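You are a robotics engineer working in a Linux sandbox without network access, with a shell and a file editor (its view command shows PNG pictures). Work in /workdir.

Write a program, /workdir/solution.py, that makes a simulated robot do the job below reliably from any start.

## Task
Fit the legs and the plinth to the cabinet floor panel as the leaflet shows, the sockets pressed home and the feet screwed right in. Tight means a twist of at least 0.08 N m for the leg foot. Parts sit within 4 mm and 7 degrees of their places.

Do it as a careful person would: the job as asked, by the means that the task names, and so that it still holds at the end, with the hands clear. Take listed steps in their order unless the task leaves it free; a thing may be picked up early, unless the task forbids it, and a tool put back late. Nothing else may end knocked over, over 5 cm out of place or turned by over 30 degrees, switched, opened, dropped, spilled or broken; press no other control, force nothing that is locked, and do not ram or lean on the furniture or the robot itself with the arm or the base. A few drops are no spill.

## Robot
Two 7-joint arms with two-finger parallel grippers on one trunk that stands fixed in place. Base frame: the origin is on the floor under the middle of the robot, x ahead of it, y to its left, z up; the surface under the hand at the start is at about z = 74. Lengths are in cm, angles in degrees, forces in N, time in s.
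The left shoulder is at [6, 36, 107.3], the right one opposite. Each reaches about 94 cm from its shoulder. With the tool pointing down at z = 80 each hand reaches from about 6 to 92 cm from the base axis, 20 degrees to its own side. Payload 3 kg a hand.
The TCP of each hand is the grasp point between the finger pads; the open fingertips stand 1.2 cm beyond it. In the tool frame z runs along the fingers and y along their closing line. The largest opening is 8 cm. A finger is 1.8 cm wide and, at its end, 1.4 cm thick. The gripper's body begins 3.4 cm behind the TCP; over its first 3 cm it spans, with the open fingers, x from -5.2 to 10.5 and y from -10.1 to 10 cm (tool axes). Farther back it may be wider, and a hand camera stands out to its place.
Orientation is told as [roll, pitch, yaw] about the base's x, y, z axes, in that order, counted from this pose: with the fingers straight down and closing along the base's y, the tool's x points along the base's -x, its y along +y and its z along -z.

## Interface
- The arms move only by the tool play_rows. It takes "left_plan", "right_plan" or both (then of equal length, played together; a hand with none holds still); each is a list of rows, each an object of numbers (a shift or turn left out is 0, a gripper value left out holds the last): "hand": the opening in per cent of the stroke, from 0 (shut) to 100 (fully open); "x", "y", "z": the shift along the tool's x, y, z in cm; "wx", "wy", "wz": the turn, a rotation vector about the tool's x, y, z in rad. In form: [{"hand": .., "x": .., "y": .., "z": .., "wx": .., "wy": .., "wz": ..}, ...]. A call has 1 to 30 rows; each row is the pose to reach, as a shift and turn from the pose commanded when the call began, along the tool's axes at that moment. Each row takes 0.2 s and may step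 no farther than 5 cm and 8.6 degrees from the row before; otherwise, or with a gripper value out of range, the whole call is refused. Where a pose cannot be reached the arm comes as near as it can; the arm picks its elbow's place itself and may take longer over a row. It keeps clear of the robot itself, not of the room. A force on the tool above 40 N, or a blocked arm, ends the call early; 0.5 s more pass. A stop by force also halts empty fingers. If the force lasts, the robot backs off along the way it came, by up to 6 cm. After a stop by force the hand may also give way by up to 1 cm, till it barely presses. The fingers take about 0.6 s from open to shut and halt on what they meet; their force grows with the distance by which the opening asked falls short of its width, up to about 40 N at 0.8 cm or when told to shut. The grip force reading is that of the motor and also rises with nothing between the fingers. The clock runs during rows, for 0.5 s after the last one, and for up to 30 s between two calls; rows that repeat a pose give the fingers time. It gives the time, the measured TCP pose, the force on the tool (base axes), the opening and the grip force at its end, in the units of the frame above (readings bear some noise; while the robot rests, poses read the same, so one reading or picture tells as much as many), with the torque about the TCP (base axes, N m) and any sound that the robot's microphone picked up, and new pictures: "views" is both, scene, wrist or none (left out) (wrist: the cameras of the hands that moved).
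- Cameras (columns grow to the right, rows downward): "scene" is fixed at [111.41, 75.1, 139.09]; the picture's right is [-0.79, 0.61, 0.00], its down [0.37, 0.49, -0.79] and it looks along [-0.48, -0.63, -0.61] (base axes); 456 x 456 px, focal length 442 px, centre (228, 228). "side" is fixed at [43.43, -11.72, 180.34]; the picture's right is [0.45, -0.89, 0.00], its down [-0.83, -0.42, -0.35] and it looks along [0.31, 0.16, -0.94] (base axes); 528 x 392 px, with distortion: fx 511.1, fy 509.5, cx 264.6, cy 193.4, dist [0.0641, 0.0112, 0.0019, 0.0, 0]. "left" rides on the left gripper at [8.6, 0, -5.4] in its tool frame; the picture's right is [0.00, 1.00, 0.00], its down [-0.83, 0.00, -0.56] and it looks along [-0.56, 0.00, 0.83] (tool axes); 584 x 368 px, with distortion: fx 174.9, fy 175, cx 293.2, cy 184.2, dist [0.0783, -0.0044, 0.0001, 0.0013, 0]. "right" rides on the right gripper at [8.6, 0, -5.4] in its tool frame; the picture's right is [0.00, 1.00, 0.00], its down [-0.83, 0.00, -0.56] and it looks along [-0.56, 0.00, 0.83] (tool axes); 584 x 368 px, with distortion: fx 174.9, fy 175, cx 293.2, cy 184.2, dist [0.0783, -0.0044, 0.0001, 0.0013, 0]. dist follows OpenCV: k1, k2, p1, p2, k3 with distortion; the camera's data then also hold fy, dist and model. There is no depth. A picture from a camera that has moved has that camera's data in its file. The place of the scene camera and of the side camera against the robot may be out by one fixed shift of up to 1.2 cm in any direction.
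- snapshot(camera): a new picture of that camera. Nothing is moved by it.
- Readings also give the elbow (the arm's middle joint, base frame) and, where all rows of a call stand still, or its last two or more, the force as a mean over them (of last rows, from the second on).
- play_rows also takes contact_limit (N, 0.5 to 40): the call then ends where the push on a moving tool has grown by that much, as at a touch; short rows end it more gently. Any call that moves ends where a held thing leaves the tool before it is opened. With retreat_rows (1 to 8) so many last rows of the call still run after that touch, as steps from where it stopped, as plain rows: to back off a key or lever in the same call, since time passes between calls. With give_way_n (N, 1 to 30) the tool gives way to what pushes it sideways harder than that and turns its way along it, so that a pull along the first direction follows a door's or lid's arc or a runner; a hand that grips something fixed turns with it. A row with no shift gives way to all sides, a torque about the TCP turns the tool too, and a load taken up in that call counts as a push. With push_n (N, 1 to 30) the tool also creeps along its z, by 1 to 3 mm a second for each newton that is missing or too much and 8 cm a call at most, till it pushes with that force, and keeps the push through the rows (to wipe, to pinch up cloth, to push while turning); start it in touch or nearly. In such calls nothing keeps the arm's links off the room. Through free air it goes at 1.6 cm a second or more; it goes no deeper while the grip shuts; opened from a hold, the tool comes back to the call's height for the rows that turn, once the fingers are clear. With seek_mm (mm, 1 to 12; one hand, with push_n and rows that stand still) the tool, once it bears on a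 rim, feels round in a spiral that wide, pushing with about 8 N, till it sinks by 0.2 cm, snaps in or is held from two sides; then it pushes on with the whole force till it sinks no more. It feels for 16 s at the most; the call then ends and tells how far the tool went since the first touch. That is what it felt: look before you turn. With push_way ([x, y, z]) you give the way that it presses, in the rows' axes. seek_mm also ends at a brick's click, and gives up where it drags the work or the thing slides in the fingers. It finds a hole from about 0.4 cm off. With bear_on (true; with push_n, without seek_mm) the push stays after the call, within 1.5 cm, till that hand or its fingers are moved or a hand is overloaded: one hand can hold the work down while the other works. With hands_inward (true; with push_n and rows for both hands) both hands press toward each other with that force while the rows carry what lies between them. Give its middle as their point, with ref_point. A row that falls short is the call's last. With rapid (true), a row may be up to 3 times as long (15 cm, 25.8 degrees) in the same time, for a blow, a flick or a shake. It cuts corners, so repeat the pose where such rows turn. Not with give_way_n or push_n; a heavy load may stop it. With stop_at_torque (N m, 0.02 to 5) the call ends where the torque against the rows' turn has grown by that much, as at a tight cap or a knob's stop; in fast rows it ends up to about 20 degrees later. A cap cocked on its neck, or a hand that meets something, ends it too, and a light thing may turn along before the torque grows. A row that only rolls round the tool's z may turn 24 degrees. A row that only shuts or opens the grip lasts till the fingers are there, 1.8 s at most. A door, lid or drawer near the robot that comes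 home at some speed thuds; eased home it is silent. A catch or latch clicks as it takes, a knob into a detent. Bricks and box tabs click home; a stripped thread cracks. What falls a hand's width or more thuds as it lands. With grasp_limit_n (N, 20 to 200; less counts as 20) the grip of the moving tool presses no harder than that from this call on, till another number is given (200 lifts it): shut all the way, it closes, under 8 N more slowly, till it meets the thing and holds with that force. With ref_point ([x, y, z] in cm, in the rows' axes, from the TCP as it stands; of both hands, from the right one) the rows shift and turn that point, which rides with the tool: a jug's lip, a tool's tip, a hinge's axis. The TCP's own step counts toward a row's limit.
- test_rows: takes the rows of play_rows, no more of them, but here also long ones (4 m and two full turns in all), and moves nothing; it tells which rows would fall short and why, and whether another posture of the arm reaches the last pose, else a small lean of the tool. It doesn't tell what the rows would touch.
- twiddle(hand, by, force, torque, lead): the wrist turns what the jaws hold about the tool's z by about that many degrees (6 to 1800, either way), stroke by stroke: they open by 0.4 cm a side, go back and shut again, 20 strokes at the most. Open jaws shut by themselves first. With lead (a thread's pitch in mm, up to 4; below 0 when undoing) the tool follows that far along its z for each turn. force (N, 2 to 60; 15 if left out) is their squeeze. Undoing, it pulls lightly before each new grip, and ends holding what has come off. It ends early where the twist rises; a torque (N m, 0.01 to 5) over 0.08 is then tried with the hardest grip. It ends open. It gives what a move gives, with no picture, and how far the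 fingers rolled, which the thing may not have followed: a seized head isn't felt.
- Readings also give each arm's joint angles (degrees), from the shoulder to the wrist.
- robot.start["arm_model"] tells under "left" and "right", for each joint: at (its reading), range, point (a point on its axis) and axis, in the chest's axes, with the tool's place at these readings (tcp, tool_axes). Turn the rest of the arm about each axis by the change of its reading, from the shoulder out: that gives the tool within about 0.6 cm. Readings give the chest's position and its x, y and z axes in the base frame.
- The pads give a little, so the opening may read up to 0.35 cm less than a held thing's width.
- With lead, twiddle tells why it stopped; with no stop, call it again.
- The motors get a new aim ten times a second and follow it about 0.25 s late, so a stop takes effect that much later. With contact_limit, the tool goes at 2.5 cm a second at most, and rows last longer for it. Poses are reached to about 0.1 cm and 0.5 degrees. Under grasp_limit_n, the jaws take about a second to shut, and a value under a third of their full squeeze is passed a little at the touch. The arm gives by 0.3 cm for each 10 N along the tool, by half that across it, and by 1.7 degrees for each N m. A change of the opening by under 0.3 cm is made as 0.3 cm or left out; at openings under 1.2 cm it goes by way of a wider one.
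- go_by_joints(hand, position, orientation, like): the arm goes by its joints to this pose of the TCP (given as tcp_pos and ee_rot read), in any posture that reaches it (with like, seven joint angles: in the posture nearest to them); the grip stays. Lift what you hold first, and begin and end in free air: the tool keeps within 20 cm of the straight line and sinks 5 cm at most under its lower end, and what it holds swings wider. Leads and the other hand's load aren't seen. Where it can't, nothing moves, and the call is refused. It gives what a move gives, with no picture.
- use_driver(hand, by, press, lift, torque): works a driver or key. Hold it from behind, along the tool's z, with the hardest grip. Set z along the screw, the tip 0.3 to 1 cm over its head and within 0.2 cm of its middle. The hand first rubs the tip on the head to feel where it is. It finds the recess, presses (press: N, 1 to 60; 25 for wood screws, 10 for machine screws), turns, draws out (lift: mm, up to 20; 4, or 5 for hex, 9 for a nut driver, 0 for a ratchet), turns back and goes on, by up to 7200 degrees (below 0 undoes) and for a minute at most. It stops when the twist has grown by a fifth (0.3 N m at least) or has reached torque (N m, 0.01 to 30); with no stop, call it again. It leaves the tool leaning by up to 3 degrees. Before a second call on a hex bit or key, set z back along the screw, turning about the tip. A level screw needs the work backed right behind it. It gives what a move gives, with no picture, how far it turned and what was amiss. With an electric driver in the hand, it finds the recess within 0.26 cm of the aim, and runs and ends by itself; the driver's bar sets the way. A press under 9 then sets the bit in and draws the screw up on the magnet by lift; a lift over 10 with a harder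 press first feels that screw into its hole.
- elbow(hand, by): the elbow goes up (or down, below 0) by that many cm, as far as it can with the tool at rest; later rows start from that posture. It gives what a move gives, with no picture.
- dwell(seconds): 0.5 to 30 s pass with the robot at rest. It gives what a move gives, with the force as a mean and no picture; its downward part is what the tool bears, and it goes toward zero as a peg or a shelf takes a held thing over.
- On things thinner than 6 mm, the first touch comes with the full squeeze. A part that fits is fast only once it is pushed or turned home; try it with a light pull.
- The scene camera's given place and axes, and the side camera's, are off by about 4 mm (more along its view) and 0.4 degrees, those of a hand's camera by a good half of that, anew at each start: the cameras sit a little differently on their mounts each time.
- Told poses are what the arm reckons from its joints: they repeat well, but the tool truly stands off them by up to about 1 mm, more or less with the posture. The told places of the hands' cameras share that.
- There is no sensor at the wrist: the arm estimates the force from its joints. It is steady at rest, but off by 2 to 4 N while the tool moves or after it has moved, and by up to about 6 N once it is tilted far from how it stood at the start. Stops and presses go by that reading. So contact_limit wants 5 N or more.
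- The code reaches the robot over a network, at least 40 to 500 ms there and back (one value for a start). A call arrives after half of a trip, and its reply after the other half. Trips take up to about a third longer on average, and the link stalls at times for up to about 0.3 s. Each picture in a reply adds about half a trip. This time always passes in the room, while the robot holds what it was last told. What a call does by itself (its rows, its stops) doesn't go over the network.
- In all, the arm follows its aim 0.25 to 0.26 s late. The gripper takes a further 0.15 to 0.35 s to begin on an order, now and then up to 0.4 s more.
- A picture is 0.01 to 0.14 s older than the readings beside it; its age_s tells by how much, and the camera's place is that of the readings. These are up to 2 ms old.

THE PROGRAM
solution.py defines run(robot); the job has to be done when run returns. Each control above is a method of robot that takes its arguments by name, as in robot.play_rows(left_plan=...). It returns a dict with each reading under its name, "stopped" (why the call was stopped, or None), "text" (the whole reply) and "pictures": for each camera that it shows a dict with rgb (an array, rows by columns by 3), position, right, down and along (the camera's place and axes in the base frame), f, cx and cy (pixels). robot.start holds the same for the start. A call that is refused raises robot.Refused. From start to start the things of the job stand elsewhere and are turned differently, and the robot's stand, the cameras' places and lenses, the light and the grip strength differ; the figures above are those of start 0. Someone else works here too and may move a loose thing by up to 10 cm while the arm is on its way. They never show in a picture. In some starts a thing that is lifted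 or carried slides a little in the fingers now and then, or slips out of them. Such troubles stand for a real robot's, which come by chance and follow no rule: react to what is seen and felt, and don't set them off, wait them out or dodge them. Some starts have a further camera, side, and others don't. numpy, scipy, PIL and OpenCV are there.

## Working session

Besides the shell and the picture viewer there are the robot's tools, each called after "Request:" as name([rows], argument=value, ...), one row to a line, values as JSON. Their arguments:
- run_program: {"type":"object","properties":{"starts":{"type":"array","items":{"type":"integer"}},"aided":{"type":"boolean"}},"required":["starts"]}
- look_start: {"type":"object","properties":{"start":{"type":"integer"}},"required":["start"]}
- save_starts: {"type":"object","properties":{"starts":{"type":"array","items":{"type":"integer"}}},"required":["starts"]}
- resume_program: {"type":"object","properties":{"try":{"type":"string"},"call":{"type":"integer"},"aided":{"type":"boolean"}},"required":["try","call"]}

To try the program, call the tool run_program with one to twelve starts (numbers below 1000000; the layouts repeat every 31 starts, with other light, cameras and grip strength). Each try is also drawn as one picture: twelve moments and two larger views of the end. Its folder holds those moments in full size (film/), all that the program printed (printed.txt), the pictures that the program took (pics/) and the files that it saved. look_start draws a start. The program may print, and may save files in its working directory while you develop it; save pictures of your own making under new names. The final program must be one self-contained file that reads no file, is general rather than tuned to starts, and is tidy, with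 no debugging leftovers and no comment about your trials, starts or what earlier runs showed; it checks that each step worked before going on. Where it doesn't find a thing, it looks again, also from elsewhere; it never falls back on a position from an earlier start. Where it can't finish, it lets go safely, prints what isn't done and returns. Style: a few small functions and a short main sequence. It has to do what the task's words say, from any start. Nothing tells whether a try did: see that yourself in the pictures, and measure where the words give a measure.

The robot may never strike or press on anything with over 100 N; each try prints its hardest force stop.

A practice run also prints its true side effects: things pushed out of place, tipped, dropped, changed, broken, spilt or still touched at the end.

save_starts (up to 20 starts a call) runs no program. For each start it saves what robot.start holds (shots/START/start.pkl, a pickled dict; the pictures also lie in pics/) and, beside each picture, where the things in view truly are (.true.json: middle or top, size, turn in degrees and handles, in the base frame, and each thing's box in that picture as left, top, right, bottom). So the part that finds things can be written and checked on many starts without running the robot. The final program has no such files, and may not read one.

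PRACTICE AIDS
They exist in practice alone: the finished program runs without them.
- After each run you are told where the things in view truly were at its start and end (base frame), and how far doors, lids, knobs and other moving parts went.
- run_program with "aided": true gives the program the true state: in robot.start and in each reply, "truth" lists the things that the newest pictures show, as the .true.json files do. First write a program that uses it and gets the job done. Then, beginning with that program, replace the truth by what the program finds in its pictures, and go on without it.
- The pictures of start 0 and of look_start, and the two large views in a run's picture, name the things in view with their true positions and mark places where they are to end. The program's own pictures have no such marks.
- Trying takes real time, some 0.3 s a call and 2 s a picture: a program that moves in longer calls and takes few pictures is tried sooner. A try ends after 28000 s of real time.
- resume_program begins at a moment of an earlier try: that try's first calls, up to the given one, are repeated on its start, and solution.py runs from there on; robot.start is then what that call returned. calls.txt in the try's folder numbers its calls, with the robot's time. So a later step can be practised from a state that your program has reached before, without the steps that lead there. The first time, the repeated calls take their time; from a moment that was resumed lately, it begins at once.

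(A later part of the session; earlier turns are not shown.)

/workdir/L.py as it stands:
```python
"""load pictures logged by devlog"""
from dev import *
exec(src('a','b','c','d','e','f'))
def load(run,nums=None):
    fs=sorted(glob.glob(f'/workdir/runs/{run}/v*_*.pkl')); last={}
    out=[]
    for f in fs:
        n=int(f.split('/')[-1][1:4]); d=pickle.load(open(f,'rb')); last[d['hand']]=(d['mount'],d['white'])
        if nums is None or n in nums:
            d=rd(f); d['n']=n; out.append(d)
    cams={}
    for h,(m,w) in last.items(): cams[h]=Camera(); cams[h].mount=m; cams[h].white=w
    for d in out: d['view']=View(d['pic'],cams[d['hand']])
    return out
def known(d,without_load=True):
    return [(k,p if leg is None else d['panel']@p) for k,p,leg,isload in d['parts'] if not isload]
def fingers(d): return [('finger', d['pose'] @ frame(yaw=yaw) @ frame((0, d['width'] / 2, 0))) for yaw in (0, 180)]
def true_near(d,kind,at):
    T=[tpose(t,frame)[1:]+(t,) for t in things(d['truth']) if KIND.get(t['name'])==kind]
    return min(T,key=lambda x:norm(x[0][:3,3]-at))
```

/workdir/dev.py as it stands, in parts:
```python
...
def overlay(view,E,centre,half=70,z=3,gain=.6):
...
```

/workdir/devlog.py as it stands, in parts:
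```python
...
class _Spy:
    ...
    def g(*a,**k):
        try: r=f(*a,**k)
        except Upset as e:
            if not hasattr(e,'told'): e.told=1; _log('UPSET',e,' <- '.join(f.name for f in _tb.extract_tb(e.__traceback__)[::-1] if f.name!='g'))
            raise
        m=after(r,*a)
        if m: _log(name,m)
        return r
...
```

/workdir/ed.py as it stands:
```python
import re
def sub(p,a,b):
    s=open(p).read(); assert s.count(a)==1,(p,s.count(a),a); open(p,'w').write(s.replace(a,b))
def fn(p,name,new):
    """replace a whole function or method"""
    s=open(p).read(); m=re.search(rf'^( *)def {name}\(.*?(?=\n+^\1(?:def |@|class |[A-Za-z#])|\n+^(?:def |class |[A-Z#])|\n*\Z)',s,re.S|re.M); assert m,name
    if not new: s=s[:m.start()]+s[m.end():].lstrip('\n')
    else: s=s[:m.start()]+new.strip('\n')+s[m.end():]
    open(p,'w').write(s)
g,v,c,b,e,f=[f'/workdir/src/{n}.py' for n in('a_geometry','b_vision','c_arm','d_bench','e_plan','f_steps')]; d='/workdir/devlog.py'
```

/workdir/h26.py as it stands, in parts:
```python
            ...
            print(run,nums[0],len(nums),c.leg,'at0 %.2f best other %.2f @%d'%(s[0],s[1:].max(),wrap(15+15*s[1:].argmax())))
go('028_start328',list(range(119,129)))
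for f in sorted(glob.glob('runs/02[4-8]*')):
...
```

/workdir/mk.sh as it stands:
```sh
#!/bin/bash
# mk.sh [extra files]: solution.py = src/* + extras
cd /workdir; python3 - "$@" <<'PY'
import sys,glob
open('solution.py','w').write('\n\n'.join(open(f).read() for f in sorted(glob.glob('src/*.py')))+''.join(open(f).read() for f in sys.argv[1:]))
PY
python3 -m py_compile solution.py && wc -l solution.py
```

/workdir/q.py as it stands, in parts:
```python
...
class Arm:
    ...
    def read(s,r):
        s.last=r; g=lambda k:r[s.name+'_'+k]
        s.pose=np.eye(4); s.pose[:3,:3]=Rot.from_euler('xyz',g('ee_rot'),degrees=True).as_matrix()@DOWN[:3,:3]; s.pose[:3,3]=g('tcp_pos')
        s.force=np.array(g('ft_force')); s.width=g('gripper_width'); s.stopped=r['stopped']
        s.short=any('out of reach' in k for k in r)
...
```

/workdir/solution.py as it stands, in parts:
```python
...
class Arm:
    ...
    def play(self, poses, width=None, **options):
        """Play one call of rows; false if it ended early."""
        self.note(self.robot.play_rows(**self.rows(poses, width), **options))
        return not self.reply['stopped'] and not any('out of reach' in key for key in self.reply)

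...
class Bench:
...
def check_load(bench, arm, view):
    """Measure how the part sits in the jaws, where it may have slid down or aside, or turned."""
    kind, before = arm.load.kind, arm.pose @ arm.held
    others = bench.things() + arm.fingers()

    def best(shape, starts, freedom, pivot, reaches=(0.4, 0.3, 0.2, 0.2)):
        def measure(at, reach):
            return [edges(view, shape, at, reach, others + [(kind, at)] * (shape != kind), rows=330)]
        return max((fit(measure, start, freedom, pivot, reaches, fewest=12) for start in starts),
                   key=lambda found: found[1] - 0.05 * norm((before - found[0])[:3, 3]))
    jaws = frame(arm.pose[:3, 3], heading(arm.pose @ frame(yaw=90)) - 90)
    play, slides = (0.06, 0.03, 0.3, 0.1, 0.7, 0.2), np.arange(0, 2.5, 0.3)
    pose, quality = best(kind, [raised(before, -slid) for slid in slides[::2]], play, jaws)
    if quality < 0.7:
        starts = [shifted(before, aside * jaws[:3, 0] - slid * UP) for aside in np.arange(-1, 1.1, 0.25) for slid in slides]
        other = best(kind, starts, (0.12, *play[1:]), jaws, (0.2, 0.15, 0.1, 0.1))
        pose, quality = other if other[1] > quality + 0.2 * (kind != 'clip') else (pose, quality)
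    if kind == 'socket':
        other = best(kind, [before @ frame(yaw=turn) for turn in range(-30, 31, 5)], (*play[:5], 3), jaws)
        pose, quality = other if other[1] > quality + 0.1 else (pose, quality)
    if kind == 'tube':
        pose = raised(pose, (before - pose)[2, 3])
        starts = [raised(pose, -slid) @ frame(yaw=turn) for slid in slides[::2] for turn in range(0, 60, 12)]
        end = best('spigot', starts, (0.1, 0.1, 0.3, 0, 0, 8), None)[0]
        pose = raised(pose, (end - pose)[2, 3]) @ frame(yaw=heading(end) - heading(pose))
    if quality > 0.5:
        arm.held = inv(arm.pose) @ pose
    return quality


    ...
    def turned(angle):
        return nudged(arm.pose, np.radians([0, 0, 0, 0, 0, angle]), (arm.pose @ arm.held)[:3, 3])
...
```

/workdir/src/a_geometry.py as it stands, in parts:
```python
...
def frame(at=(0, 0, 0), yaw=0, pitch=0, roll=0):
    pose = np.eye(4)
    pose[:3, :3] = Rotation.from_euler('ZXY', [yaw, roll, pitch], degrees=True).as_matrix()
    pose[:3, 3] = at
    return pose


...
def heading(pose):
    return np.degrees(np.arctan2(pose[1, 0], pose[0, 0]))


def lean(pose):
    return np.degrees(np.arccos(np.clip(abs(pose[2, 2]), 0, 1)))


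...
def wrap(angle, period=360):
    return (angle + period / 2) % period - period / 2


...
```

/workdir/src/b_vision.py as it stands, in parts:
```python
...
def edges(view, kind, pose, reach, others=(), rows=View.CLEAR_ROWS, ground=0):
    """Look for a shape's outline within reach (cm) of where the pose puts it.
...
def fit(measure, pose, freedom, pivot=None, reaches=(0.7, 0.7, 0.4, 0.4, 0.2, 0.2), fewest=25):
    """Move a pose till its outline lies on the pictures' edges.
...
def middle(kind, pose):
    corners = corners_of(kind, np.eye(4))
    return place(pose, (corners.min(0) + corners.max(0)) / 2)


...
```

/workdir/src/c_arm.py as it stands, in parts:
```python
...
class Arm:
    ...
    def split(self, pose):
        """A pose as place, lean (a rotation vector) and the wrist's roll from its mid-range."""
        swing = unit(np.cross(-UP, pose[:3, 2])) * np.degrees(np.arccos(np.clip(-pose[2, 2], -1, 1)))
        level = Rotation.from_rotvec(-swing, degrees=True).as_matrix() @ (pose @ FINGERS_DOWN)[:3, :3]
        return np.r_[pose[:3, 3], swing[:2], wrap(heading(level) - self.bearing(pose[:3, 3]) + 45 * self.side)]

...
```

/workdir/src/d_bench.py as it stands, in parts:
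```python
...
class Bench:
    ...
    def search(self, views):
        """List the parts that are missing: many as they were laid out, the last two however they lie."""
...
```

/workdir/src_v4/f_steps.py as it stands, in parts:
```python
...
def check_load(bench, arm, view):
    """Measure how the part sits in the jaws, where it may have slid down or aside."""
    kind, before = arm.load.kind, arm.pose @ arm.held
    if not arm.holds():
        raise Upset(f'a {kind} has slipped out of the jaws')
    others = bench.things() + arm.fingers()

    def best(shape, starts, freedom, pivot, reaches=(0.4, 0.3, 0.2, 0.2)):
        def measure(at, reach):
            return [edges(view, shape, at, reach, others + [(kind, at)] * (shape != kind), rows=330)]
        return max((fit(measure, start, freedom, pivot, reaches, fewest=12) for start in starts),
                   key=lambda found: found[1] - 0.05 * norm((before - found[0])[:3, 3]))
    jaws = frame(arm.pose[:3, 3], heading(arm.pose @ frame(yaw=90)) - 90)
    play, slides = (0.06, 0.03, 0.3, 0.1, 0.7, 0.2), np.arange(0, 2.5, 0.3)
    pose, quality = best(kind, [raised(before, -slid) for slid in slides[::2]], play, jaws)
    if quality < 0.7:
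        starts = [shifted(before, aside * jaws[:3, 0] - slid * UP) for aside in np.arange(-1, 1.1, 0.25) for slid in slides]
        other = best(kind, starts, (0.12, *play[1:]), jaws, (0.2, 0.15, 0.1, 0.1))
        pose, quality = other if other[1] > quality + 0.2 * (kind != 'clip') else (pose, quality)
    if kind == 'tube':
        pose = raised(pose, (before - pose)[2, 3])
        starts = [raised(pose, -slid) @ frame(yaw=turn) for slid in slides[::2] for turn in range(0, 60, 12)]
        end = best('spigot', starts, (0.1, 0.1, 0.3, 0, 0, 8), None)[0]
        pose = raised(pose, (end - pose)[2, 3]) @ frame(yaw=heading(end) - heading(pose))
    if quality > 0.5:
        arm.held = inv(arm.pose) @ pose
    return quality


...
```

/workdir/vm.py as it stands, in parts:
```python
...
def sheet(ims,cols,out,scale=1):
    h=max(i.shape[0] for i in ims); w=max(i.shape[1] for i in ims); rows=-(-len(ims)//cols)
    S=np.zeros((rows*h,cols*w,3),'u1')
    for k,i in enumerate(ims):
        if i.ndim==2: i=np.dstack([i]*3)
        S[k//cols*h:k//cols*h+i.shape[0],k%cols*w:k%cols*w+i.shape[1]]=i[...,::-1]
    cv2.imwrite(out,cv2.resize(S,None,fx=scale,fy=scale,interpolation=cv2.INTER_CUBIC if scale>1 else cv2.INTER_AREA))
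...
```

```bash
cd /workdir && cat > h29.py <<'EOF'
from L import *
ims=[]
for run,n in (('028_start328',32),('028_start328',36),('028_start328',37),('028_start328',38),('028_start331',28),('028_start331',32),('028_start328',28),('028_start328',20)):
    d=load(run,[n])[0]; v=d['view']; tp=d['pose']; before=tp@d['held']; oth=known(d)+fingers(d); T,t=true_near(d,'socket',before[:3,3])
    jaws=frame(tp[:3,3],heading(tp@frame(yaw=90))-90); m=lambda at,reach:[edges(v,'socket',at,reach,oth,rows=330)]
    R=[fit(m,before@frame(yaw=y),(0.06,0.03,0.3,0.1,0.7,1),jaws,(0.4,0.3,0.2,0.2),fewest=12) for y in range(-24,25,4)]
    print(run,n,'w',d['width'],'lean %.0f'%lean(tp),'true turn %.0f'%wrap(heading(T)-heading(before),180),len(m(before,.2)[0][0]),np.array([r[1] for r in R]))
    ims.append(overlay(v,m(T,.1),middle('socket',T),half=65,z=2))
sheet(ims,4,'o.png',1)
EOF
python3 h29.py
```

```text
028_start328 32 w 4.08 lean 12 true turn -1 68 [0.46 0.48 0.54 0.6  0.67 0.71 0.62 0.62 0.59 0.59 0.46 0.48 0.4 ]
028_start328 36 w 4.04 lean 12 true turn -8 63 [0.47 0.52 0.6  0.7  0.71 0.64 0.63 0.57 0.48 0.41 0.46 0.41 0.42]
028_start328 37 w 4.0 lean 13 true turn -12 63 [0.52 0.63 0.62 0.59 0.63 0.67 0.63 0.52 0.42 0.45 0.44 0.39 0.4 ]
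028_start328 38 w 3.9 lean 12 true turn -17 64 [0.59 0.58 0.55 0.56 0.61 0.63 0.49 0.45 0.42 0.38 0.35 0.4  0.43]
028_start331 28 w 3.59 lean 0 true turn 1 68 [0.3  0.34 0.35 0.43 0.48 0.57 0.63 0.54 0.47 0.41 0.38 0.36 0.35]
028_start331 32 w 4.08 lean 12 true turn 0 68 [0.43 0.44 0.48 0.56 0.58 0.61 0.6  0.52 0.51 0.53 0.42 0.41 0.44]
028_start328 28 w 3.6 lean 0 true turn 0 68 [0.37 0.4  0.48 0.49 0.47 0.63 0.7  0.65 0.47 0.45 0.41 0.33 0.39]
028_start328 20 w 3.6 lean 0 true turn -0 67 [0.42 0.46 0.43 0.46 0.57 0.7  0.77 0.67 0.55 0.5  0.49 0.44 0.42]
```

View /workdir/o.png

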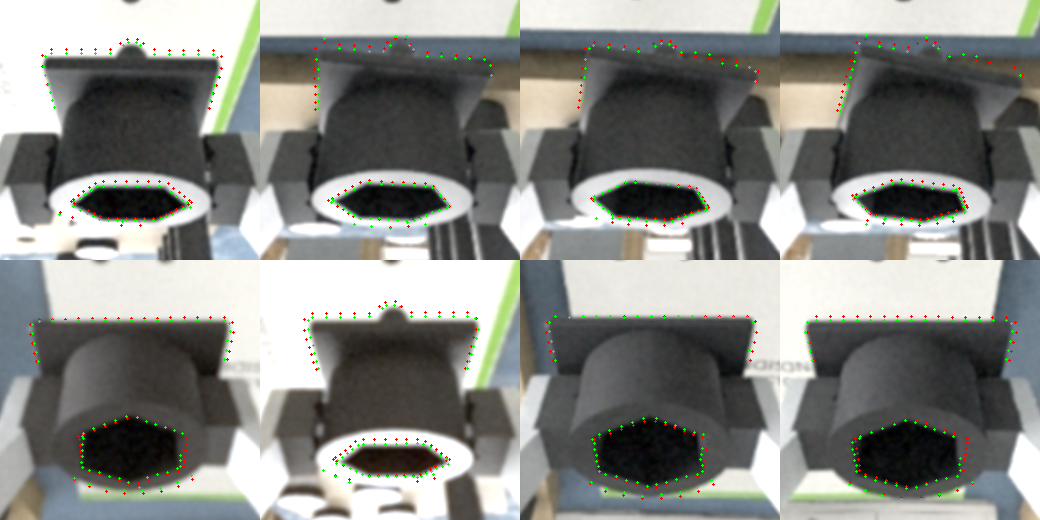

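```bash
cd /workdir && python3 - <<'EOF'
import re,glob,collections
C=collections.Counter()
for f in sorted(glob.glob('runs/02[4-8]*/log.txt')):
    t=open(f).read()
    for seg in re.split(r'next_move ',t)[1:]:
        if not seg.startswith('socket'): continue
        w=re.findall(r'check_load v\d+ socket q(\S+) w(\S+) err\[(.*?)\] yaw(\S+)',seg); g=re.search(r'grip \{\}.* w (\S+)',seg)
        if not g: continue
        cls='corner' if float(g[1])>3.8 else 'flat'
        res='ok' if 'inspect True' in seg else (re.search(r'UPSET (.*?) \w+ <-',seg) or [0,'?'])[1][:60]
        C[cls,res,seg.count('feel_way')>0]+=1
        if cls=='corner': print(f[5:-8],seg[:seg.index('\n')][-32:],g[1],[(x[1],x[3]) for x in w],res,seg.count('feel_way'))
for k in sorted(C): print(k,C[k])
EOF
```

```text
024_start10 ] -> leg 0 left tilt 12 cost 2.3 4.08 [('4.08', '0.0')] ok 0
024_start10 ] -> leg 1 left tilt 12 cost 2.2 4.08 [] the left hand was stopped on its way 0
024_start10 7] -> leg 1 left tilt 0 cost 4.5 4.16 [('4.16', '-0.8')] ok 0
024_start12 ] -> leg 0 left tilt 12 cost 2.3 4.06 [('4.06', '0.4')] ok 0
024_start12 ] -> leg 1 left tilt 12 cost 2.2 4.1 [('4.15', '-0.2')] ok 1
024_start13 ] -> leg 0 left tilt 12 cost 2.3 4.11 [('4.16', '-1.2')] ok 0
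024_start13 ] -> leg 1 left tilt 12 cost 2.2 4.16 [('4.16', '0.6')] ok 0
024_start16 ] -> leg 0 left tilt 12 cost 2.3 4.1 [('4.1', '-0.1')] ok 0
024_start16 ] -> leg 1 left tilt 12 cost 2.2 4.1 [('4.13', '0.1')] ok 0
024_start19 ] -> leg 0 left tilt 12 cost 2.3 4.09 [('4.15', '0.2')] ok 1
024_start19 ] -> leg 1 left tilt 12 cost 2.2 4.09 [('4.09', '0.1')] ok 1
024_start3 ] -> leg 0 left tilt 12 cost 2.3 4.1 [('4.08', '0.3')] ok 1
024_start3 ] -> leg 1 left tilt 12 cost 2.2 4.1 [('4.1', '-0.1')] ok 0
026_start1  ] -> leg 2 left tilt 0 cost 1.5 4.16 [] ? 0
026_start1 9] -> leg 2 left tilt 0 cost 3.1 4.16 [('4.16', '0.3')] ok 0
026_start1 ] -> leg 3 left tilt 12 cost 2.1 4.11 [('4.16', '-0.3')] ok 0
026_start15 1] -> leg 2 left tilt 0 cost 1.6 4.14 [] ? 0
026_start15  ] -> leg 2 left tilt 0 cost 2.7 4.14 [('4.14', '-0.2')] ok 0
026_start15 ] -> leg 0 left tilt 12 cost 2.3 4.08 [('4.08', '0.5')] ok 0
026_start15 ] -> leg 1 left tilt 25 cost 8.2 4.05 [('4.05', '-1.3')] ok 0
026_start4 ] -> leg 0 left tilt 12 cost 2.3 4.08 [('4.08', '0.3')] ok 1
026_start4 ] -> leg 1 left tilt 12 cost 2.3 4.08 [('4.08', '0.4')] ok 0
026_start6 ] -> leg 3 left tilt 12 cost 2.1 4.09 [('4.09', '0.4')] ok 1
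026_start6 ] -> leg 0 left tilt 12 cost 2.2 4.12 [('4.12', '-0.5')] ok 0
026_start8 9] -> leg 0 left tilt 0 cost 1.5 4.11 [('4.16', '0.0')] ok 0
026_start8 ] -> leg 1 left tilt 12 cost 2.1 4.09 [('4.09', '-0.2')] ok 0
027_start311  ] -> leg 3 left tilt 0 cost 1.4 4.14 [('4.14', '-0.1')] ok 0
027_start311  ] -> leg 0 left tilt 0 cost 1.5 4.1 [('4.14', '-0.3')] ok 0
027_start311 ] -> leg 1 left tilt 12 cost 4.2 6.95 [] ? 0
027_start311 ] -> leg 1 left tilt 12 cost 4.3 4.07 [('4.07', '-0.2')] ok 0
027_start314 ] -> leg 0 left tilt 12 cost 2.4 4.09 [('4.16', '0.2')] ok 0
027_start314 ] -> leg 1 left tilt 12 cost 2.3 4.16 [('4.16', '-0.6')] ok 1
027_start316  ] -> leg 0 left tilt 0 cost 1.5 4.14 [('4.14', '0.3')] ok 0
027_start316  ] -> leg 1 left tilt 0 cost 1.5 4.09 [('4.16', '1.0')] ok 0
027_start321 ] -> leg 0 left tilt 12 cost 2.3 4.09 [('4.08', '0.2')] ok 0
027_start321 ] -> leg 1 left tilt 12 cost 2.2 4.1 [('4.15', '-0.0')] ok 1
027_start322 ] -> leg 0 left tilt 12 cost 2.3 4.11 [('4.14', '0.2')] ok 0
027_start322  ] -> leg 1 left tilt 0 cost 1.5 4.14 [] the left hand was stopped on its way 0
027_start325  ] -> leg 0 left tilt 0 cost 1.6 4.16 [('4.16', '0.4')] ok 0
027_start325 ] -> leg 1 left tilt 12 cost 2.3 4.08 [('4.08', '0.3')] ok 0
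028_start328 ] -> leg 0 left tilt 12 cost 2.3 4.08 [('4.08', '0.5')] ok 0
028_start328 ] -> leg 1 left tilt 12 cost 2.2 4.08 [('4.04', '8.2'), ('4.0', '11.9'), ('3.9', '16.6')] a socket did not go into its place 12
028_start330 9] -> leg 0 left tilt 0 cost 1.6 4.09 [('4.15', '-0.2')] ok 1
028_start330 ] -> leg 1 left tilt 12 cost 2.2 4.06 [('4.06', '0.2')] ok 0
028_start331 ] -> leg 0 left tilt 12 cost 2.3 4.1 [('4.08', '-0.5')] ok 1
028_start331 ] -> leg 1 left tilt 12 cost 2.2 4.1 [('4.16', '-0.3')] ok 0
028_start332  ] -> leg 0 left tilt 0 cost 1.6 4.16 [('4.16', '0.4')] ok 0
028_start332 9] -> leg 1 left tilt 0 cost 1.5 4.1 [('4.16', '-0.4')] ok 0
028_start333 ] -> leg 0 left tilt 12 cost 2.2 4.16 [('4.16', '-0.1')] ok 0
028_start333 9] -> leg 1 left tilt 0 cost 1.5 4.1 [('4.16', '0.3')] ok 0
028_start334 ] -> leg 0 left tilt 12 cost 2.2 4.16 [('4.16', '-0.1')] ok 1
028_start334 ] -> leg 1 left tilt 12 cost 2.1 4.08 [('4.08', '-1.2')] ok 1
('corner', '?', False) 3
('corner', 'a socket did not go into its place', True) 1
('corner', 'ok', False) 34
('corner', 'ok', True) 12
('corner', 'the left hand was stopped on its way', False) 2
('flat', '?', False) 14
('flat', 'ok', False) 42
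('flat', 'ok', True) 2
('flat', 'the left hand did not get there: stopped in row 5 (left hand', False) 1
('flat', 'the left hand was stopped on its way', False) 3
```

```bash
cd /workdir && python3 - <<'EOF'
from ed import *
sub(f,'''    if kind == 'socket':
        other = best(kind, [before @ frame(yaw=turn) for turn in range(-30, 31, 5)], (*play[:5], 3), jaws)
        pose, quality = other if other[1] > quality + 0.1 else (pose, quality)
''','')
sub(f,"slid down or aside, or turned.","slid down or aside.")
EOF
./mk.sh devlog.py; python3 -m pyflakes solution.py 2>&1 | head; df -h /workdir | tail -1
```

```text
1523 solution.py
python3.13: No module named pyflakes
/dev/vda        252G  3.8G   78G   5% /
```

Request:
run_program(starts=[335,336,337,338,339,340], aided=true)

```text
start 335: the program ran to its end; ended at 1201 s after 447 calls; force stops 0; side effects: none; picture: runs/029_start335/film.png
truly, at the start (base frame, cm): cabinet floor panel middle [69.4, 17.5, 74.9], turned -90.0 degrees; leg tube middle [85.6, -2.1, 80.2], turned -91.0 degrees; leg tube middle [85.5, -8.1, 80.2], turned -91.0 degrees; leg tube middle [85.4, -14.1, 80.2], turned -91.0 degrees; leg tube middle [85.3, -20.1, 80.2], turned -91.0 degrees; plinth clip middle [76.9, 50.2, 77.1], turned -88.0 degrees; plinth clip middle [77.2, 41.2, 77.1], turned -88.0 degrees; plinth middle [69.2, 57.0, 83.6], turned 2.0 degrees; leg socket middle [60.0, 49.5, 77.1], turned -88.0 degrees; leg foot middle [67.1, -5.7, 76.1], turned -91.0 degrees; leg socket middle [60.4, 40.5, 77.1], turned -88.0 degrees; leg foot middle [66.9, -15.7, 76.1], turned -91.0 degrees; leg socket middle [68.0, 49.8, 77.1], turned -88.0 degrees; leg foot middle [76.1, -5.9, 76.1], turned -91.0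 degrees; leg socket middle [68.4, 40.8, 77.1], turned -88.0 degrees; leg foot middle [75.9, -15.9, 76.1], turned -91.0 degrees
truly, at the end (base frame, cm): cabinet floor panel middle [68.3, 16.5, 74.9], turned -91.0 degrees; leg tube middle [58.4, 7.8, 82.0], turned -93.0 degrees; leg tube middle [58.7, 25.4, 82.0], turned -93.0 degrees; leg tube middle [75.6, 7.6, 82.0], turned -91.0 degrees; leg tube middle [75.9, 25.1, 82.0], turned -91.0 degrees; plinth clip middle [76.7, 25.1, 79.1], turned -93.0 degrees; plinth clip middle [76.4, 7.5, 79.1], turned -92.0 degrees; plinth middle [80.0, 16.2, 83.0], turned -91.0 degrees; leg socket middle [75.9, 25.1, 76.5], turned 89.0 degrees; leg foot middle [75.9, 25.1, 87.4], turned -77.0 degrees; leg socket middle [58.4, 7.8, 76.6], turned -91.0 degrees; leg foot middle [58.7, 25.4, 87.4], turned -66.0 degrees; leg socket middle [75.6, 7.6, 76.5], turned 89.0 degrees; leg foot middle [58.4, 7.8, 87.4], turned -96.0 degrees; leg socket middle [58.7, 25.4, 76.6], turned -91.0 degrees; leg foot middle [75.6, 7.6, 87.4], turned -76.0 degrees
The legs and the plinth are fitted.

start 336: the program ran to its end; ended at 1289 s after 428 calls; force stops 0; side effects: none; picture: runs/029_start336/film.png
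truly, at the start (base frame, cm): cabinet floor panel middle [72.6, 19.0, 74.9], turned -91.0 degrees; leg tube middle [84.2, -0.8, 80.2], turned -92.0 degrees; leg tube middle [84.0, -6.8, 80.2], turned -92.0 degrees; leg tube middle [83.7, -12.8, 80.2], turned -92.0 degrees; leg tube middle [83.5, -18.8, 80.2], turned -92.0 degrees; plinth clip middle [79.0, 49.0, 77.1], turned -101.0 degrees; plinth clip middle [77.3, 40.2, 77.1], turned -101.0 degrees; plinth middle [73.2, 57.4, 83.6], turned -11.0 degrees; leg socket middle [62.5, 52.3, 77.1], turned -101.0 degrees; leg foot middle [65.6, -4.0, 76.1], turned -92.0 degrees; leg socket middle [60.7, 43.5, 77.1], turned -101.0 degrees; leg foot middle [65.2, -14.0, 76.1], turned -92.0 degrees; leg socket middle [70.3, 50.7, 77.1], turned -101.0 degrees; leg foot middle [74.6, -4.4, 76.1], turned -92.0 degrees; leg socket middle [68.6, 41.9, 77.1], turned -101.0 degrees; leg foot middle [74.2, -14.4, 76.1], turned -92.0 degrees
truly, at the end (base frame, cm): cabinet floor panel middle [69.5, 19.8, 74.9], turned -91.0 degrees; leg tube middle [77.1, 28.5, 82.0], turned -92.0 degrees; leg tube middle [59.6, 11.1, 82.0], turned -93.0 degrees; leg tube middle [59.9, 28.7, 82.0], turned -92.0 degrees; leg tube middle [76.8, 10.9, 82.0], turned -93.0 degrees; plinth clip middle [78.0, 28.4, 79.1], turned -91.0 degrees; plinth clip middle [77.6, 10.9, 79.1], turned -90.0 degrees; plinth middle [81.3, 19.6, 83.0], turned -91.0 degrees; leg socket middle [77.1, 28.5, 76.5], turned 89.0 degrees; leg foot middle [76.8, 10.9, 87.4], turned -67.0 degrees; leg socket middle [59.6, 11.2, 76.6], turned -91.0 degrees; leg foot middle [77.1, 28.5, 87.4], turned -52.0 degrees; leg socket middle [76.8, 10.9, 76.6], turned 89.0 degrees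; leg foot middle [59.9, 28.7, 87.4], turned -69.0 degrees; leg socket middle [59.9, 28.7, 76.6], turned -91.0 degrees; leg foot middle [59.6, 11.1, 87.4], turned -63.0 degrees
The legs and the plinth are fitted.

start 337: the program ran to its end; ended at 1440 s after 646 calls; force stops 0; side effects: none; picture: runs/029_start337/film.png
truly, at the start (base frame, cm): cabinet floor panel middle [71.1, 7.0, 74.9], turned -89.0 degrees; leg tube middle [84.5, -11.3, 80.2], turned -89.0 degrees; leg tube middle [84.6, -17.3, 80.2], turned -89.0 degrees; leg tube middle [84.6, -23.3, 80.2], turned -89.0 degrees; leg tube middle [84.7, -29.3, 80.2], turned -89.0 degrees; plinth clip middle [81.9, 37.4, 77.1], turned -92.0 degrees; plinth clip middle [81.6, 28.4, 77.1], turned -92.0 degrees; plinth middle [74.7, 44.7, 83.6], turned -2.0 degrees; leg socket middle [65.0, 38.0, 77.1], turned -92.0 degrees; leg foot middle [66.1, -15.5, 76.1], turned -89.0 degrees; leg socket middle [64.7, 29.0, 77.1], turned -92.0 degrees; leg foot middle [66.2, -25.5, 76.1], turned -89.0 degrees; leg socket middle [73.0, 37.7, 77.1], turned -92.0 degrees; leg foot middle [75.1, -15.4, 76.1], turned -89.0 degrees; leg socket middle [72.7, 28.7, 77.1], turned -92.0 degrees; leg foot middle [75.2, -25.4, 76.1], turned -89.0 degrees
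truly, at the end (base frame, cm): cabinet floor panel middle [67.0, 7.7, 74.9], turned -88.0 degrees; leg tube middle [74.3, 16.8, 82.0], turned -27.0 degrees; leg tube middle [57.1, 16.2, 82.0], turned -29.0 degrees; leg tube middle [74.8, -0.8, 82.0], turned -149.0 degrees; leg tube middle [92.5, -28.9, 77.1], turned -68.0 degrees; plinth clip middle [81.9, 37.4, 77.1], turned -92.0 degrees; plinth clip middle [81.6, 28.4, 77.1], turned -92.0 degrees; plinth middle [74.7, 44.7, 83.6], turned -2.0 degrees; leg socket middle [74.8, -0.8, 76.5], turned 92.0 degrees; leg foot middle [66.1, -15.5, 76.1], turned -89.0 degrees; leg socket middle [57.6, -1.4, 76.6], turned -88.0 degrees; leg foot middle [66.2, -25.5, 76.1], turned -89.0 degrees; leg socket middle [74.3, 16.7, 76.5], turned 92.0 degrees; leg foot middle [75.1, -15.4, 76.1], turned -89.0 degrees; leg socket middle [57.1, 16.2, 76.6], turned -88.0 degrees; leg foot middle [75.2, -25.4, 76.1], turned -89.0 degrees
Trouble: the left hand did not get there: stopped in row 5 (left hand): the held thing left the tool.
Trouble: a tube did not go into its place.
Trouble: no tube was found that a hand can bring to its place.
Trouble: no tube was found that a hand can bring to its place.
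Trouble: no tube was found that a hand can bring to its place.
Trouble: no tube was found that a hand can bring to its place.
Trouble: no tube was found that a hand can bring to its place.
Trouble: no tube was found that a hand can bring to its place.
Trouble: no tube was found that a hand can bring to its place.
Trouble: no tube was found that a hand can bring to its place.
Trouble: no tube was found that a hand can bring to its place.
Trouble: no tube was found that a hand can bring to its place.
Not done: 1 x tube, 2 x clip, 4 x foot, 1 x plinth

start 338: the program ran to its end; ended at 1228 s after 436 calls; force stops 0; side effects: none; picture: runs/029_start338/film.png
truly, at the start (base frame, cm): cabinet floor panel middle [74.0, 8.0, 74.9], turned -90.0 degrees; leg tube middle [83.2, -11.3, 80.2], turned -93.0 degrees; leg tube middle [82.8, -17.3, 80.2], turned -93.0 degrees; leg tube middle [82.5, -23.3, 80.2], turned -93.0 degrees; leg tube middle [82.1, -29.3, 80.2], turned -93.0 degrees; plinth clip middle [80.1, 37.8, 77.1], turned -99.0 degrees; plinth clip middle [78.7, 29.0, 77.1], turned -99.0 degrees; plinth middle [74.0, 46.0, 83.6], turned -9.0 degrees; leg socket middle [63.5, 40.5, 77.1], turned -99.0 degrees; leg foot middle [64.5, -14.3, 76.1], turned -93.0 degrees; leg socket middle [62.1, 31.6, 77.1], turned -99.0 degrees; leg foot middle [71.7, -34.7, 75.8], turned -14.0 degrees; leg socket middle [71.4, 39.2, 77.1], turned -99.0 degrees; leg foot middle [73.5, -14.8, 76.1], turned -93.0 degrees; leg socket middle [70.0, 30.4, 77.1], turned -99.0 degrees; leg foot middle [72.9, -24.8, 76.1], turned -93.0 degrees
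truly, at the end (base frame, cm): cabinet floor panel middle [67.8, 8.4, 74.9], turned -89.0 degrees; leg tube middle [58.3, -0.6, 82.0], turned -91.0 degrees; leg tube middle [58.0, 17.0, 82.0], turned -91.0 degrees; leg tube middle [75.4, -0.3, 82.0], turned -89.0 degrees; leg tube middle [75.1, 17.3, 82.0], turned -90.0 degrees; plinth clip middle [76.0, 17.3, 79.1], turned -89.0 degrees; plinth clip middle [76.2, -0.3, 79.1], turned -89.0 degrees; plinth middle [79.6, 8.5, 83.0], turned -89.0 degrees; leg socket middle [75.2, 17.3, 76.5], turned 91.0 degrees; leg foot middle [75.1, 17.3, 87.4], turned -63.0 degrees; leg socket middle [58.3, -0.6, 76.5], turned -89.0 degrees; leg foot middle [58.3, -0.6, 87.4], turned -66.0 degrees; leg socket middle [75.5, -0.3, 76.5], turned 91.0 degrees; leg foot middle [75.4, -0.3, 87.4], turned -77.0 degrees; leg socket middle [58.0, 17.0, 76.6], turned -89.0 degrees; leg foot middle [58.0, 17.0, 87.4], turned -68.0 degrees
The legs and the plinth are fitted.

start 339: the program ran to its end; ended at 1293 s after 489 calls; force stops 0; side effects: none; picture: runs/029_start339/film.png
truly, at the start (base frame, cm): cabinet floor panel middle [72.4, 15.2, 74.9], turned -99.0 degrees; leg tube middle [84.8, -6.7, 80.2], turned -90.0 degrees; leg tube middle [84.7, -12.7, 80.2], turned -90.0 degrees; leg tube middle [84.7, -18.7, 80.2], turned -90.0 degrees; leg tube middle [84.6, -24.7, 80.2], turned -90.0 degrees; plinth clip middle [84.0, 47.2, 77.1], turned -89.0 degrees; plinth clip middle [84.1, 38.2, 77.1], turned -89.0 degrees; plinth middle [76.6, 54.2, 83.6], turned 1.0 degrees; leg socket middle [67.2, 47.1, 77.1], turned -89.0 degrees; leg foot middle [66.3, -10.5, 76.1], turned -90.0 degrees; leg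 socket middle [67.2, 38.1, 77.1], turned -89.0 degrees; leg foot middle [64.8, -28.7, 75.8], turned -17.0 degrees; leg socket middle [75.2, 47.1, 77.1], turned -89.0 degrees; leg foot middle [75.3, -10.6, 76.1], turned -90.0 degrees; leg socket middle [75.2, 38.1, 77.1], turned -89.0 degrees; leg foot middle [75.2, -20.6, 76.1], turned -90.0 degrees
truly, at the end (base frame, cm): cabinet floor panel middle [68.7, 15.6, 74.9], turned -98.0 degrees; leg tube middle [57.9, 8.3, 82.0], turned -100.0 degrees; leg tube middle [60.4, 25.7, 82.0], turned -100.0 degrees; leg tube middle [75.0, 5.9, 82.0], turned -100.0 degrees; leg tube middle [77.4, 23.3, 82.0], turned -100.0 degrees; plinth clip middle [78.2, 23.1, 79.1], turned -98.0 degrees; plinth clip middle [75.8, 5.7, 79.1], turned -99.0 degrees; plinth middle [80.5, 13.9, 83.0], turned -98.0 degrees; leg socket middle [77.4, 23.3, 76.5], turned 82.0 degrees; leg foot middle [77.4, 23.3, 87.4], turned -56.0 degrees; leg socket middle [57.9, 8.3, 76.6], turned -98.0 degrees; leg foot middle [57.9, 8.3, 87.4], turned -33.0 degrees; leg socket middle [75.0, 5.9, 76.5], turned 82.0 degrees; leg foot middle [60.4, 25.8, 87.4], turned -55.0 degrees; leg socket middle [60.4, 25.7, 76.6], turned -98.0 degrees; leg foot middle [75.0, 5.9, 87.4], turned -73.0 degrees
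Trouble: the jaws did not close on a foot as they should.
The legs and the plinth are fitted.

start 340: the program ran to its end; ended at 1531 s after 786 calls; force stops 0; side effects: none; picture: runs/029_start340/film.png
truly, at the start (base frame, cm): cabinet floor panel middle [69.5, 9.1, 74.9], turned -90.0 degrees; leg tube middle [83.0, -11.5, 80.2], turned -90.0 degrees; leg tube middle [83.0, -17.5, 80.2], turned -90.0 degrees; leg tube middle [83.0, -23.5, 80.2], turned -90.0 degrees; leg tube middle [83.0, -29.5, 80.2], turned -90.0 degrees; plinth clip middle [76.6, 41.2, 77.1], turned -83.0 degrees; plinth clip middle [77.6, 32.3, 77.1], turned -83.0 degrees; plinth middle [68.4, 47.4, 83.6], turned 7.0 degrees; leg socket middle [59.8, 39.2, 77.1], turned -83.0 degrees; leg foot middle [64.5, -15.5, 76.1], turned -90.0 degrees; leg socket middle [60.9, 30.3, 77.1], turned -83.0 degrees; leg foot middle [64.4, -33.4, 75.8], turned -99.0 degrees; leg socket middle [67.8, 40.2, 77.1], turned -83.0 degrees; leg foot middle [73.5, -15.5, 76.1], turned -90.0 degrees; leg socket middle [68.8, 31.2, 77.1], turned -83.0 degrees; leg foot middle [73.5, -25.5, 76.1], turned -90.0 degrees
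truly, at the end (base frame, cm): cabinet floor panel middle [67.2, 9.5, 74.9], turned -90.0 degrees; leg tube middle [57.4, 18.3, 82.0], turned -31.0 degrees; leg tube middle [74.7, 0.7, 82.0], turned -89.0 degrees; leg tube middle [74.6, 18.4, 82.0], turned -30.0 degrees; leg tube middle [83.2, -36.7, 76.7], turned -177.0 degrees; plinth clip middle [76.6, 41.3, 77.1], turned -83.0 degrees; plinth clip middle [77.6, 32.3, 77.1], turned -83.0 degrees; plinth middle [68.4, 47.5, 83.6], turned 7.0 degrees; leg socket middle [74.7, 0.7, 76.5], turned 90.0 degrees; leg foot middle [64.5, -15.5, 76.1], turned -90.0 degrees; leg socket middle [57.5, 0.7, 76.6], turned -90.0 degrees; leg foot middle [64.4, -33.4, 75.8], turned -99.0 degrees; leg socket middle [74.6, 18.4, 76.5], turned 90.0 degrees; leg foot middle [73.5, -15.5, 76.1], turned -90.0 degrees; leg socket middle [57.4, 18.3, 76.5], turned -90.0 degrees; leg foot middle [73.5, -25.5, 76.1], turned -90.0 degrees
Trouble: a tube could not be lined up with its place.
Trouble: a tube did not go into its place.
Trouble: no tube was found that a hand can bring to its place.
Trouble: no tube was found that a hand can bring to its place.
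Trouble: no tube was found that a hand can bring to its place.
Trouble: no tube was found that a hand can bring to its place.
Trouble: no tube was found that a hand can bring to its place.
Trouble: no tube was found that a hand can bring to its place.
Trouble: no tube was found that a hand can bring to its place.
Trouble: no tube was found that a hand can bring to its place.
Trouble: no tube was found that a hand can bring to its place.
Trouble: no tube was found that a hand can bring to its place.
Not done: 1 x tube, 2 x clip, 4 x foot, 1 x plinth
```

```bash
cd /workdir; for s in 337 340; do echo == $s; awk '/next_move tube/{p=1} p' runs/029_start$s/log.txt | grep -vE "travel|sits|refind_panel" | sed -E 's/ +/ /g; s/\[ /[/g; s/the commanded pose//; s/\(left hand\)|\(right hand\)//; s/'"'"'contact_limit'"'"': 8//' | cut -c1-165 | awk '/UPSET no tube/{n++} n<1' | tail -62; done
```

```text
== 337
622s #279 go {} [74.29, 16.72, 87.53] F [-1.7, 1.7, 1.3] w 3.11 row 3 : dF;  
622s #279 sink h2.06 off[0.03 -0.07]
628s #280 press {'push_n': 6, 'stop_at_torque': 0.15} [74.07, 16.85, 87.57] F [-0.5, 3.2, 3.7] w 3.11 {'right hand out of reach, approached as far as the arm can': '
629s #281 go {} [74.11, 16.78, 87.57] F [0.1, 2.2, 0.4] w 3.11 row 3 : dF;  
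629s #281 sink h2.10 off[-0.15 -0.01]
635s #282 press {'push_n': 6, 'stop_at_torque': 0.15} [74.16, 16.66, 87.55] F [0.2, 1.0, 3.8] w 3.11 
637s #283 go {} [74.18, 16.68, 87.54] F [-0.9, -0.3, 1.8] w 3.11 row 3 : dF;  
637s #283 sink h2.07 off[-0.08 -0.11]
640s #284 press {'push_n': 6, 'stop_at_torque': 0.15} [74.15, 16.78, 87.57] F [-1.6, -1.4, 4.5] w 3.11 
643s #285 press {'push_n': 12} [74.2, 16.81, 87.56] F [-2.6, -2.1, 11.7] w 3.11 
647s #288 UPSET a tube did not go into its place put_on <- fit_parts <- assemble
657s #291 go {} [84.98, -29.28, 85.47] F [0.2, 0.1, 3.0] w 3.11 row 14 : dF; the commanded pos 
658s #292 go {} [84.93, -29.24, 85.47] F [-1.2, 0.6, 2.5] w 3.11 row 3 : dF;  
659s #293 grip {} [84.89, -29.24, 85.46] F [-1.5, 0.5, 1.9] w 4.51 
662s #295 grip {} [84.89, -29.23, 90.44] F [0.9, 0.9, -1.1] w 5.92 
676s #302 follow_panel v69 q0.93 err[0.03 0.15 0. ] yaw-0.3 lean0.0/0
757s #333 search v81 missing 0 foot[66.1 -25.5 76.1] foot[75.1 -25.4 76.1] foot[66. -15.5 76.1] foot[75. -15.4 76.1] tube[84.5 -11.4 80.2] tube[84.6 -23.4 80.2] tube
757s #333 next_move tube [84.49 -11.36 74.37] -> leg 0 right tilt 24 cost 3.3
779s #336 sight v82 moved 0.07 err[0.06 -0.06 -0.03] yaw-0.3 lean0.1/0
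781s #338 sight v83 moved 0.02 err[0.08 -0.06 -0.03] yaw-13.5 lean0.1/0
787s #341 grip {} [84.48, -11.36, 83.59] F [-0.5, 0.6, 0.0] w 3.18 
792s #344 follow_panel v84 q0.00 err[0.03 0.15 0. ] yaw-0.3 lean0.0/0
799s #348 follow_panel v86 q0.81 err[-0.01 0.05 0. ] yaw-0.3 lean0.0/0
803s #350 check_load v87 tube q0.81 w3.18 err[0.05 -0.02 0.13] yaw-0.4 lean9.9/10
803s #350 follow_panel v87 q0.93 err[-0.01 0.05 0. ] yaw-0.3 lean0.0/0
810s #353 sink h0.33 off[0.09 -0.02]
812s #354 press {'push_n': 12} [74.3, 16.74, 85.36] F [-3.5, -2.1, 11.9] w 3.18 
816s #357 grip {} [74.3, 16.72, 85.35] F [-0.7, 1.0, 1.9] w 4.58 
818s #359 follow_panel v88 q0.91 err[-0. 0.07 0. ] yaw-0.5 lean0.0/0
818s #359 inspect True tube 0 tube[74.3 16.8 82. ]y-27t0 socket[74.3 16.7 76.5]y92t0
818s #359 next_move tube [84.6 -23.35 74.37] -> leg 1 right tilt 0 cost 0.6
821s #361 sight v89 moved 0.04 err[0.04 -0.03 -0.03] yaw15.8 lean0.0/0
824s #363 sight v90 moved 0.01 err[0.03 -0.02 -0.03] yaw16.9 lean0.0/0
830s #366 grip {} [84.73, -23.34, 83.34] F [-1.4, 0.2, 0.5] w 3.18 
834s #369 follow_panel v91 q0.95 err[-0.02 0.08 0. ] yaw-0.3 lean0.0/0
836s #371 check_load v92 tube q0.79 w3.18 err[-0.01 -0.01 0.11] yaw-5.3 lean4.0/4
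836s #371 follow_panel v92 q0.98 err[-0.01 0.07 0. ] yaw-0.3 lean0.0/0
843s #374 go {} [74.85, -0.84, 86.98] F [-0.9, 0.8, 2.1] w 3.18 row 5 : dF;  
844s #375 go {} [74.82, -0.82, 86.98] F [-1.5, 1.0, 1.0] w 3.18 row 3 : dF;  
844s #375 sink h2.27 off[0.05 0. ]
846s #376 press {'push_n': 6, 'stop_at_torque': 0.15} [74.86, -0.87, 86.99] F [-0.6, 1.3, 1.7] w 3.18 row 4 : the torque grew by the 
848s #378 go {} [74.86, -0.87, 86.96] F [-1.9, 0.7, 1.2] w 3.18 row 3 : dF;  
848s #378 sink h2.25 off[0.09 -0.05]
850s #379 press {'push_n': 6, 'stop_at_torque': 0.15} [74.88, -0.87, 86.35] F [-0.4, 0.7, 1.9] w 3.18 row 7 : the torque grew by the 
853s #381 sink h0.44 off[0.1 0.01]
856s #382 press {'push_n': 12} [74.9, -0.81, 85.15] F [-2.2, 1.4, 10.6] w 3.18 
859s #385 grip {} [74.88, -0.85, 85.15] F [-0.3, 0.9, 2.0] w 4.58 
861s #387 follow_panel v93 q0.87 err[0.05 0.09 0. ] yaw-0.3 lean0.0/0
861s #387 inspect True tube 1 tube[74.8 -0.8 82. ]y-149t0 socket[74.8 -0.8 76.5]y92t0
861s #387 next_move tube [84.57 -17.34 74.37] -> leg 2 right tilt 12 cost 0.7
864s #389 sight v94 moved 0.09 err[0.06 -0.05 -0.03] yaw1.0 lean0.0/0
866s #391 sight v95 moved 0.03 err[0.09 -0.03 -0.03] yaw1.2 lean0.0/0
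872s #394 grip {} [84.67, -17.3, 83.47] F [-0.7, 0.9, 3.2] w 3.18 
878s #397 follow_panel v96 q0.94 err[-0.02 -0. 0. ] yaw-0.4 lean0.0/0
880s #399 check_load v97 tube q0.93 w3.18 err[-0. 0.13 0.02] yaw1.2 lean0.2/0
880s #399 follow_panel v97 q0.93 err[-0.04 0. 0. ] yaw-0.4 lean0.0/0
887s #402 sink h0.42 off[0.04 0.06]
890s #403 press {'push_n': 12} [57.1, 16.29, 85.27] F [-1.9, -0.5, 12.2] w 3.18 
893s #406 grip {} [57.07, 16.23, 85.28] F [1.1, -0.2, 1.0] w 4.58 
895s #408 follow_panel v98 q0.84 err[-0.03 0.01 0. ] yaw-0.4 lean0.0/0
895s #408 inspect True tube 2 tube[57.1 16.2 82. ]y-29t0 socket[57.1 16.2 76.6]y-88t0
895s #408 next_move none
== 340
902s #459 inspect True tube 2 tube[57.5 18.4 82. ]y-29t0 socket[57.5 18.4 76.5]y-90t0
902s #459 next_move tube [57.46 18.55 76.2 ] -> leg 0 left tilt 0 cost 0.0
913s #464 follow_panel v116 q0.94 err[0.02 0.12 0. ] yaw0.1 lean0.0/0
913s #464 sight v116 moved 0.09 err[0.03 0.1 0.09] yaw-0.8 lean0.0/0
919s #467 grip {} [57.53, 18.51, 85.22] F [0.2, -0.7, 1.4] w 3.08 
923s #470 follow_panel v117 q1.00 err[0.01 0.2 0. ] yaw0.2 lean0.0/0
925s #472 check_load v118 tube q0.88 w3.1 err[0.03 0.11 0.16] yaw0.1 lean0.1/1
925s #472 follow_panel v118 q0.99 err[-0.01 0.13 0. ] yaw0.1 lean0.0/0
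930s #475 sink h0.53 off[0.07 -0.03]
933s #476 press {'push_n': 12} [74.79, 18.47, 85.22] F [-4.2, -0.7, 12.1] w 3.08 
935s #478 grip {} [74.73, 18.53, 85.22] F [-2.4, -1.9, 2.4] w 4.48 
937s #480 follow_panel v119 q0.93 err[0.02 0.18 0. ] yaw0.2 lean0.0/0
937s #480 inspect True tube 0 tube[74.6 18.5 82. ]y-30t0 socket[74.7 18.5 76.5]y90t0
937s #480 next_move tube [82.96 -17.53 74.38] -> leg 1 right tilt 0 cost 0.1
947s #484 sight v120 moved 0.22 err[0.07 0.16 -0.02] yaw5.1 lean0.1/0
948s #486 sight v121 moved 0.02 err[0.07 0.15 -0.02] yaw4.8 lean0.1/0
953s #489 grip {} [83.03, -17.28, 83.4] F [0.3, 0.7, 2.4] w 3.14 
958s #492 follow_panel v122 q0.93 err[-0.15 0.02 0. ] yaw0.1 lean0.0/0
959s #494 check_load v123 tube q0.94 w3.14 err[0.12 0.16 0.13] yaw4.7 lean6.2/6
959s #494 follow_panel v123 q0.94 err[-0.07 -0. 0. ] yaw0.3 lean0.0/0
964s #497 go {} [74.79, 0.93, 87.0] F [2.6, 1.2, 1.5] w 3.14 row 6 : dF;  
966s #498 go {} [74.8, 0.89, 87.04] F [2.4, 1.7, 3.1] w 3.14 row 3 : dF;  
966s #498 sink h2.26 off[0.1 0.05]
968s #499 press {'push_n': 6, 'stop_at_torque': 0.15} [74.73, 0.82, 86.49] F [1.7, 0.0, 1.9] w 3.14 row 7 : the torque grew by the 
970s #501 sink h0.42 off[0.07 -0.01]
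972s #502 press {'push_n': 12} [74.81, 0.84, 85.19] F [-0.6, -0.1, 12.2] w 3.14 
975s #505 grip {} [74.79, 0.84, 85.19] F [0.6, -0.5, 1.3] w 4.54 
977s #507 follow_panel v124 q0.84 err[-0.12 0.06 0. ] yaw0.0 lean0.0/0
977s #507 inspect True tube 1 tube[74.7 0.7 82. ]y-89t0 socket[74.7 0.7 76.6]y90t0
977s #507 next_move tube [82.97 -11.5 74.38] -> leg 2 right tilt 12 cost 0.7
979s #509 sight v125 moved 0.25 err[0.19 0.12 -0.02] yaw15.2 lean0.0/0
980s #511 sight v126 moved 0.13 err[0.31 0.08 -0.02] yaw15.1 lean0.0/0
986s #514 grip {} [83.3, -11.42, 83.48] F [0.7, -0.9, 2.3] w 3.08 
991s #517 follow_panel v127 q0.94 err[-0.16 -0.04 0. ] yaw-0.1 lean0.0/0
992s #519 check_load v128 tube q0.65 w3.08 err[0.2 0.25 -0.04] yaw-8.9 lean0.3/1
992s #519 follow_panel v128 q0.92 err[-0.13 -0.04 0. ] yaw-0.1 lean0.0/0
999s #522 go {} [57.44, 18.36, 87.48] F [0.1, 0.0, 1.1] w 3.08 row 5 : dF;  
1000s #523 go {} [57.46, 18.38, 87.48] F [-0.1, -0.2, 0.6] w 3.08 row 3 : dF;  
1000s #523 sink h2.54 off[0.06 0.02]
1002s #524 press {'push_n': 6, 'stop_at_torque': 0.15} [57.44, 18.36, 87.48] F [-0.1, 1.0, 4.8] w 3.08 
1003s #525 go {} [57.49, 18.37, 87.47] F [-0.9, 0.1, 1.4] w 3.08 row 3 : dF;  
1003s #525 sink h2.53 off[0.09 0.01]
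1007s #526 press {'push_n': 6, 'stop_at_torque': 0.15} [57.47, 18.4, 87.47] F [0.4, -1.0, 5.8] w 3.08 
1008s #527 go {} [57.48, 18.45, 87.48] F [0.2, 0.0, 1.9] w 3.08 row 3 : dF;  
1008s #527 sink h2.54 off[0.08 0.09]
1014s #528 press {'push_n': 6, 'stop_at_torque': 0.15} [57.37, 18.5, 87.47] F [-1.2, 1.7, 4.6] w 3.08 
1015s #529 go {} [57.4, 18.51, 87.46] F [0.3, 0.6, 0.9] w 3.08 row 3 : dF;  
1015s #529 sink h2.52 off[0. 0.15]
1020s #530 press {'push_n': 6, 'stop_at_torque': 0.15} [57.4, 18.35, 87.48] F [0.1, -0.2, 0.0] w 3.08 row 17 : the torque grew by th 
1022s #532 go {} [57.42, 18.36, 87.47] F [0.4, -0.5, -1.0] w 3.08 row 3 : dF;  
1022s #532 sink h2.53 off[0.02 -0. ]
1026s #533 press {'push_n': 6, 'stop_at_torque': 0.15} [57.54, 18.36, 87.44] F [0.0, -2.7, 5.3] w 3.08 
1029s #534 press {'push_n': 12} [57.54, 18.38, 87.44] F [0.0, -2.7, 11.7] w 3.08 
1032s #538 follow_panel v129 q0.89 err[-0.13 -0. 0. ] yaw-0.1 lean0.0/0
1034s #540 check_load v130 tube q0.62 w3.08 err[0.34 0.13 -0.2 ] yaw1.3 lean0.1/1
1034s #540 follow_panel v130 q0.73 err[-0.09 0.05 0.01] yaw-0.1 lean0.0/0
1042s #543 sink h0.23 off[0.05 0.13]
1044s #544 press {'push_n': 12} [57.55, 18.59, 85.26] F [-1.3, 0.7, 12.4] w 3.08 
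1047s #546 grip {} [57.5, 18.48, 85.12] F [0.4, -0.6, 2.0] w 4.48 
1048s #548 follow_panel v131 q0.70 err[-0.13 0.19 0.01] yaw-0.1 lean0.0/0
1048s #548 inspect True tube 2 tube[57.4 18.3 82. ]y-31t0 socket[57.4 18.3 76.5]y-90t0
1048s #548 next_move none
```

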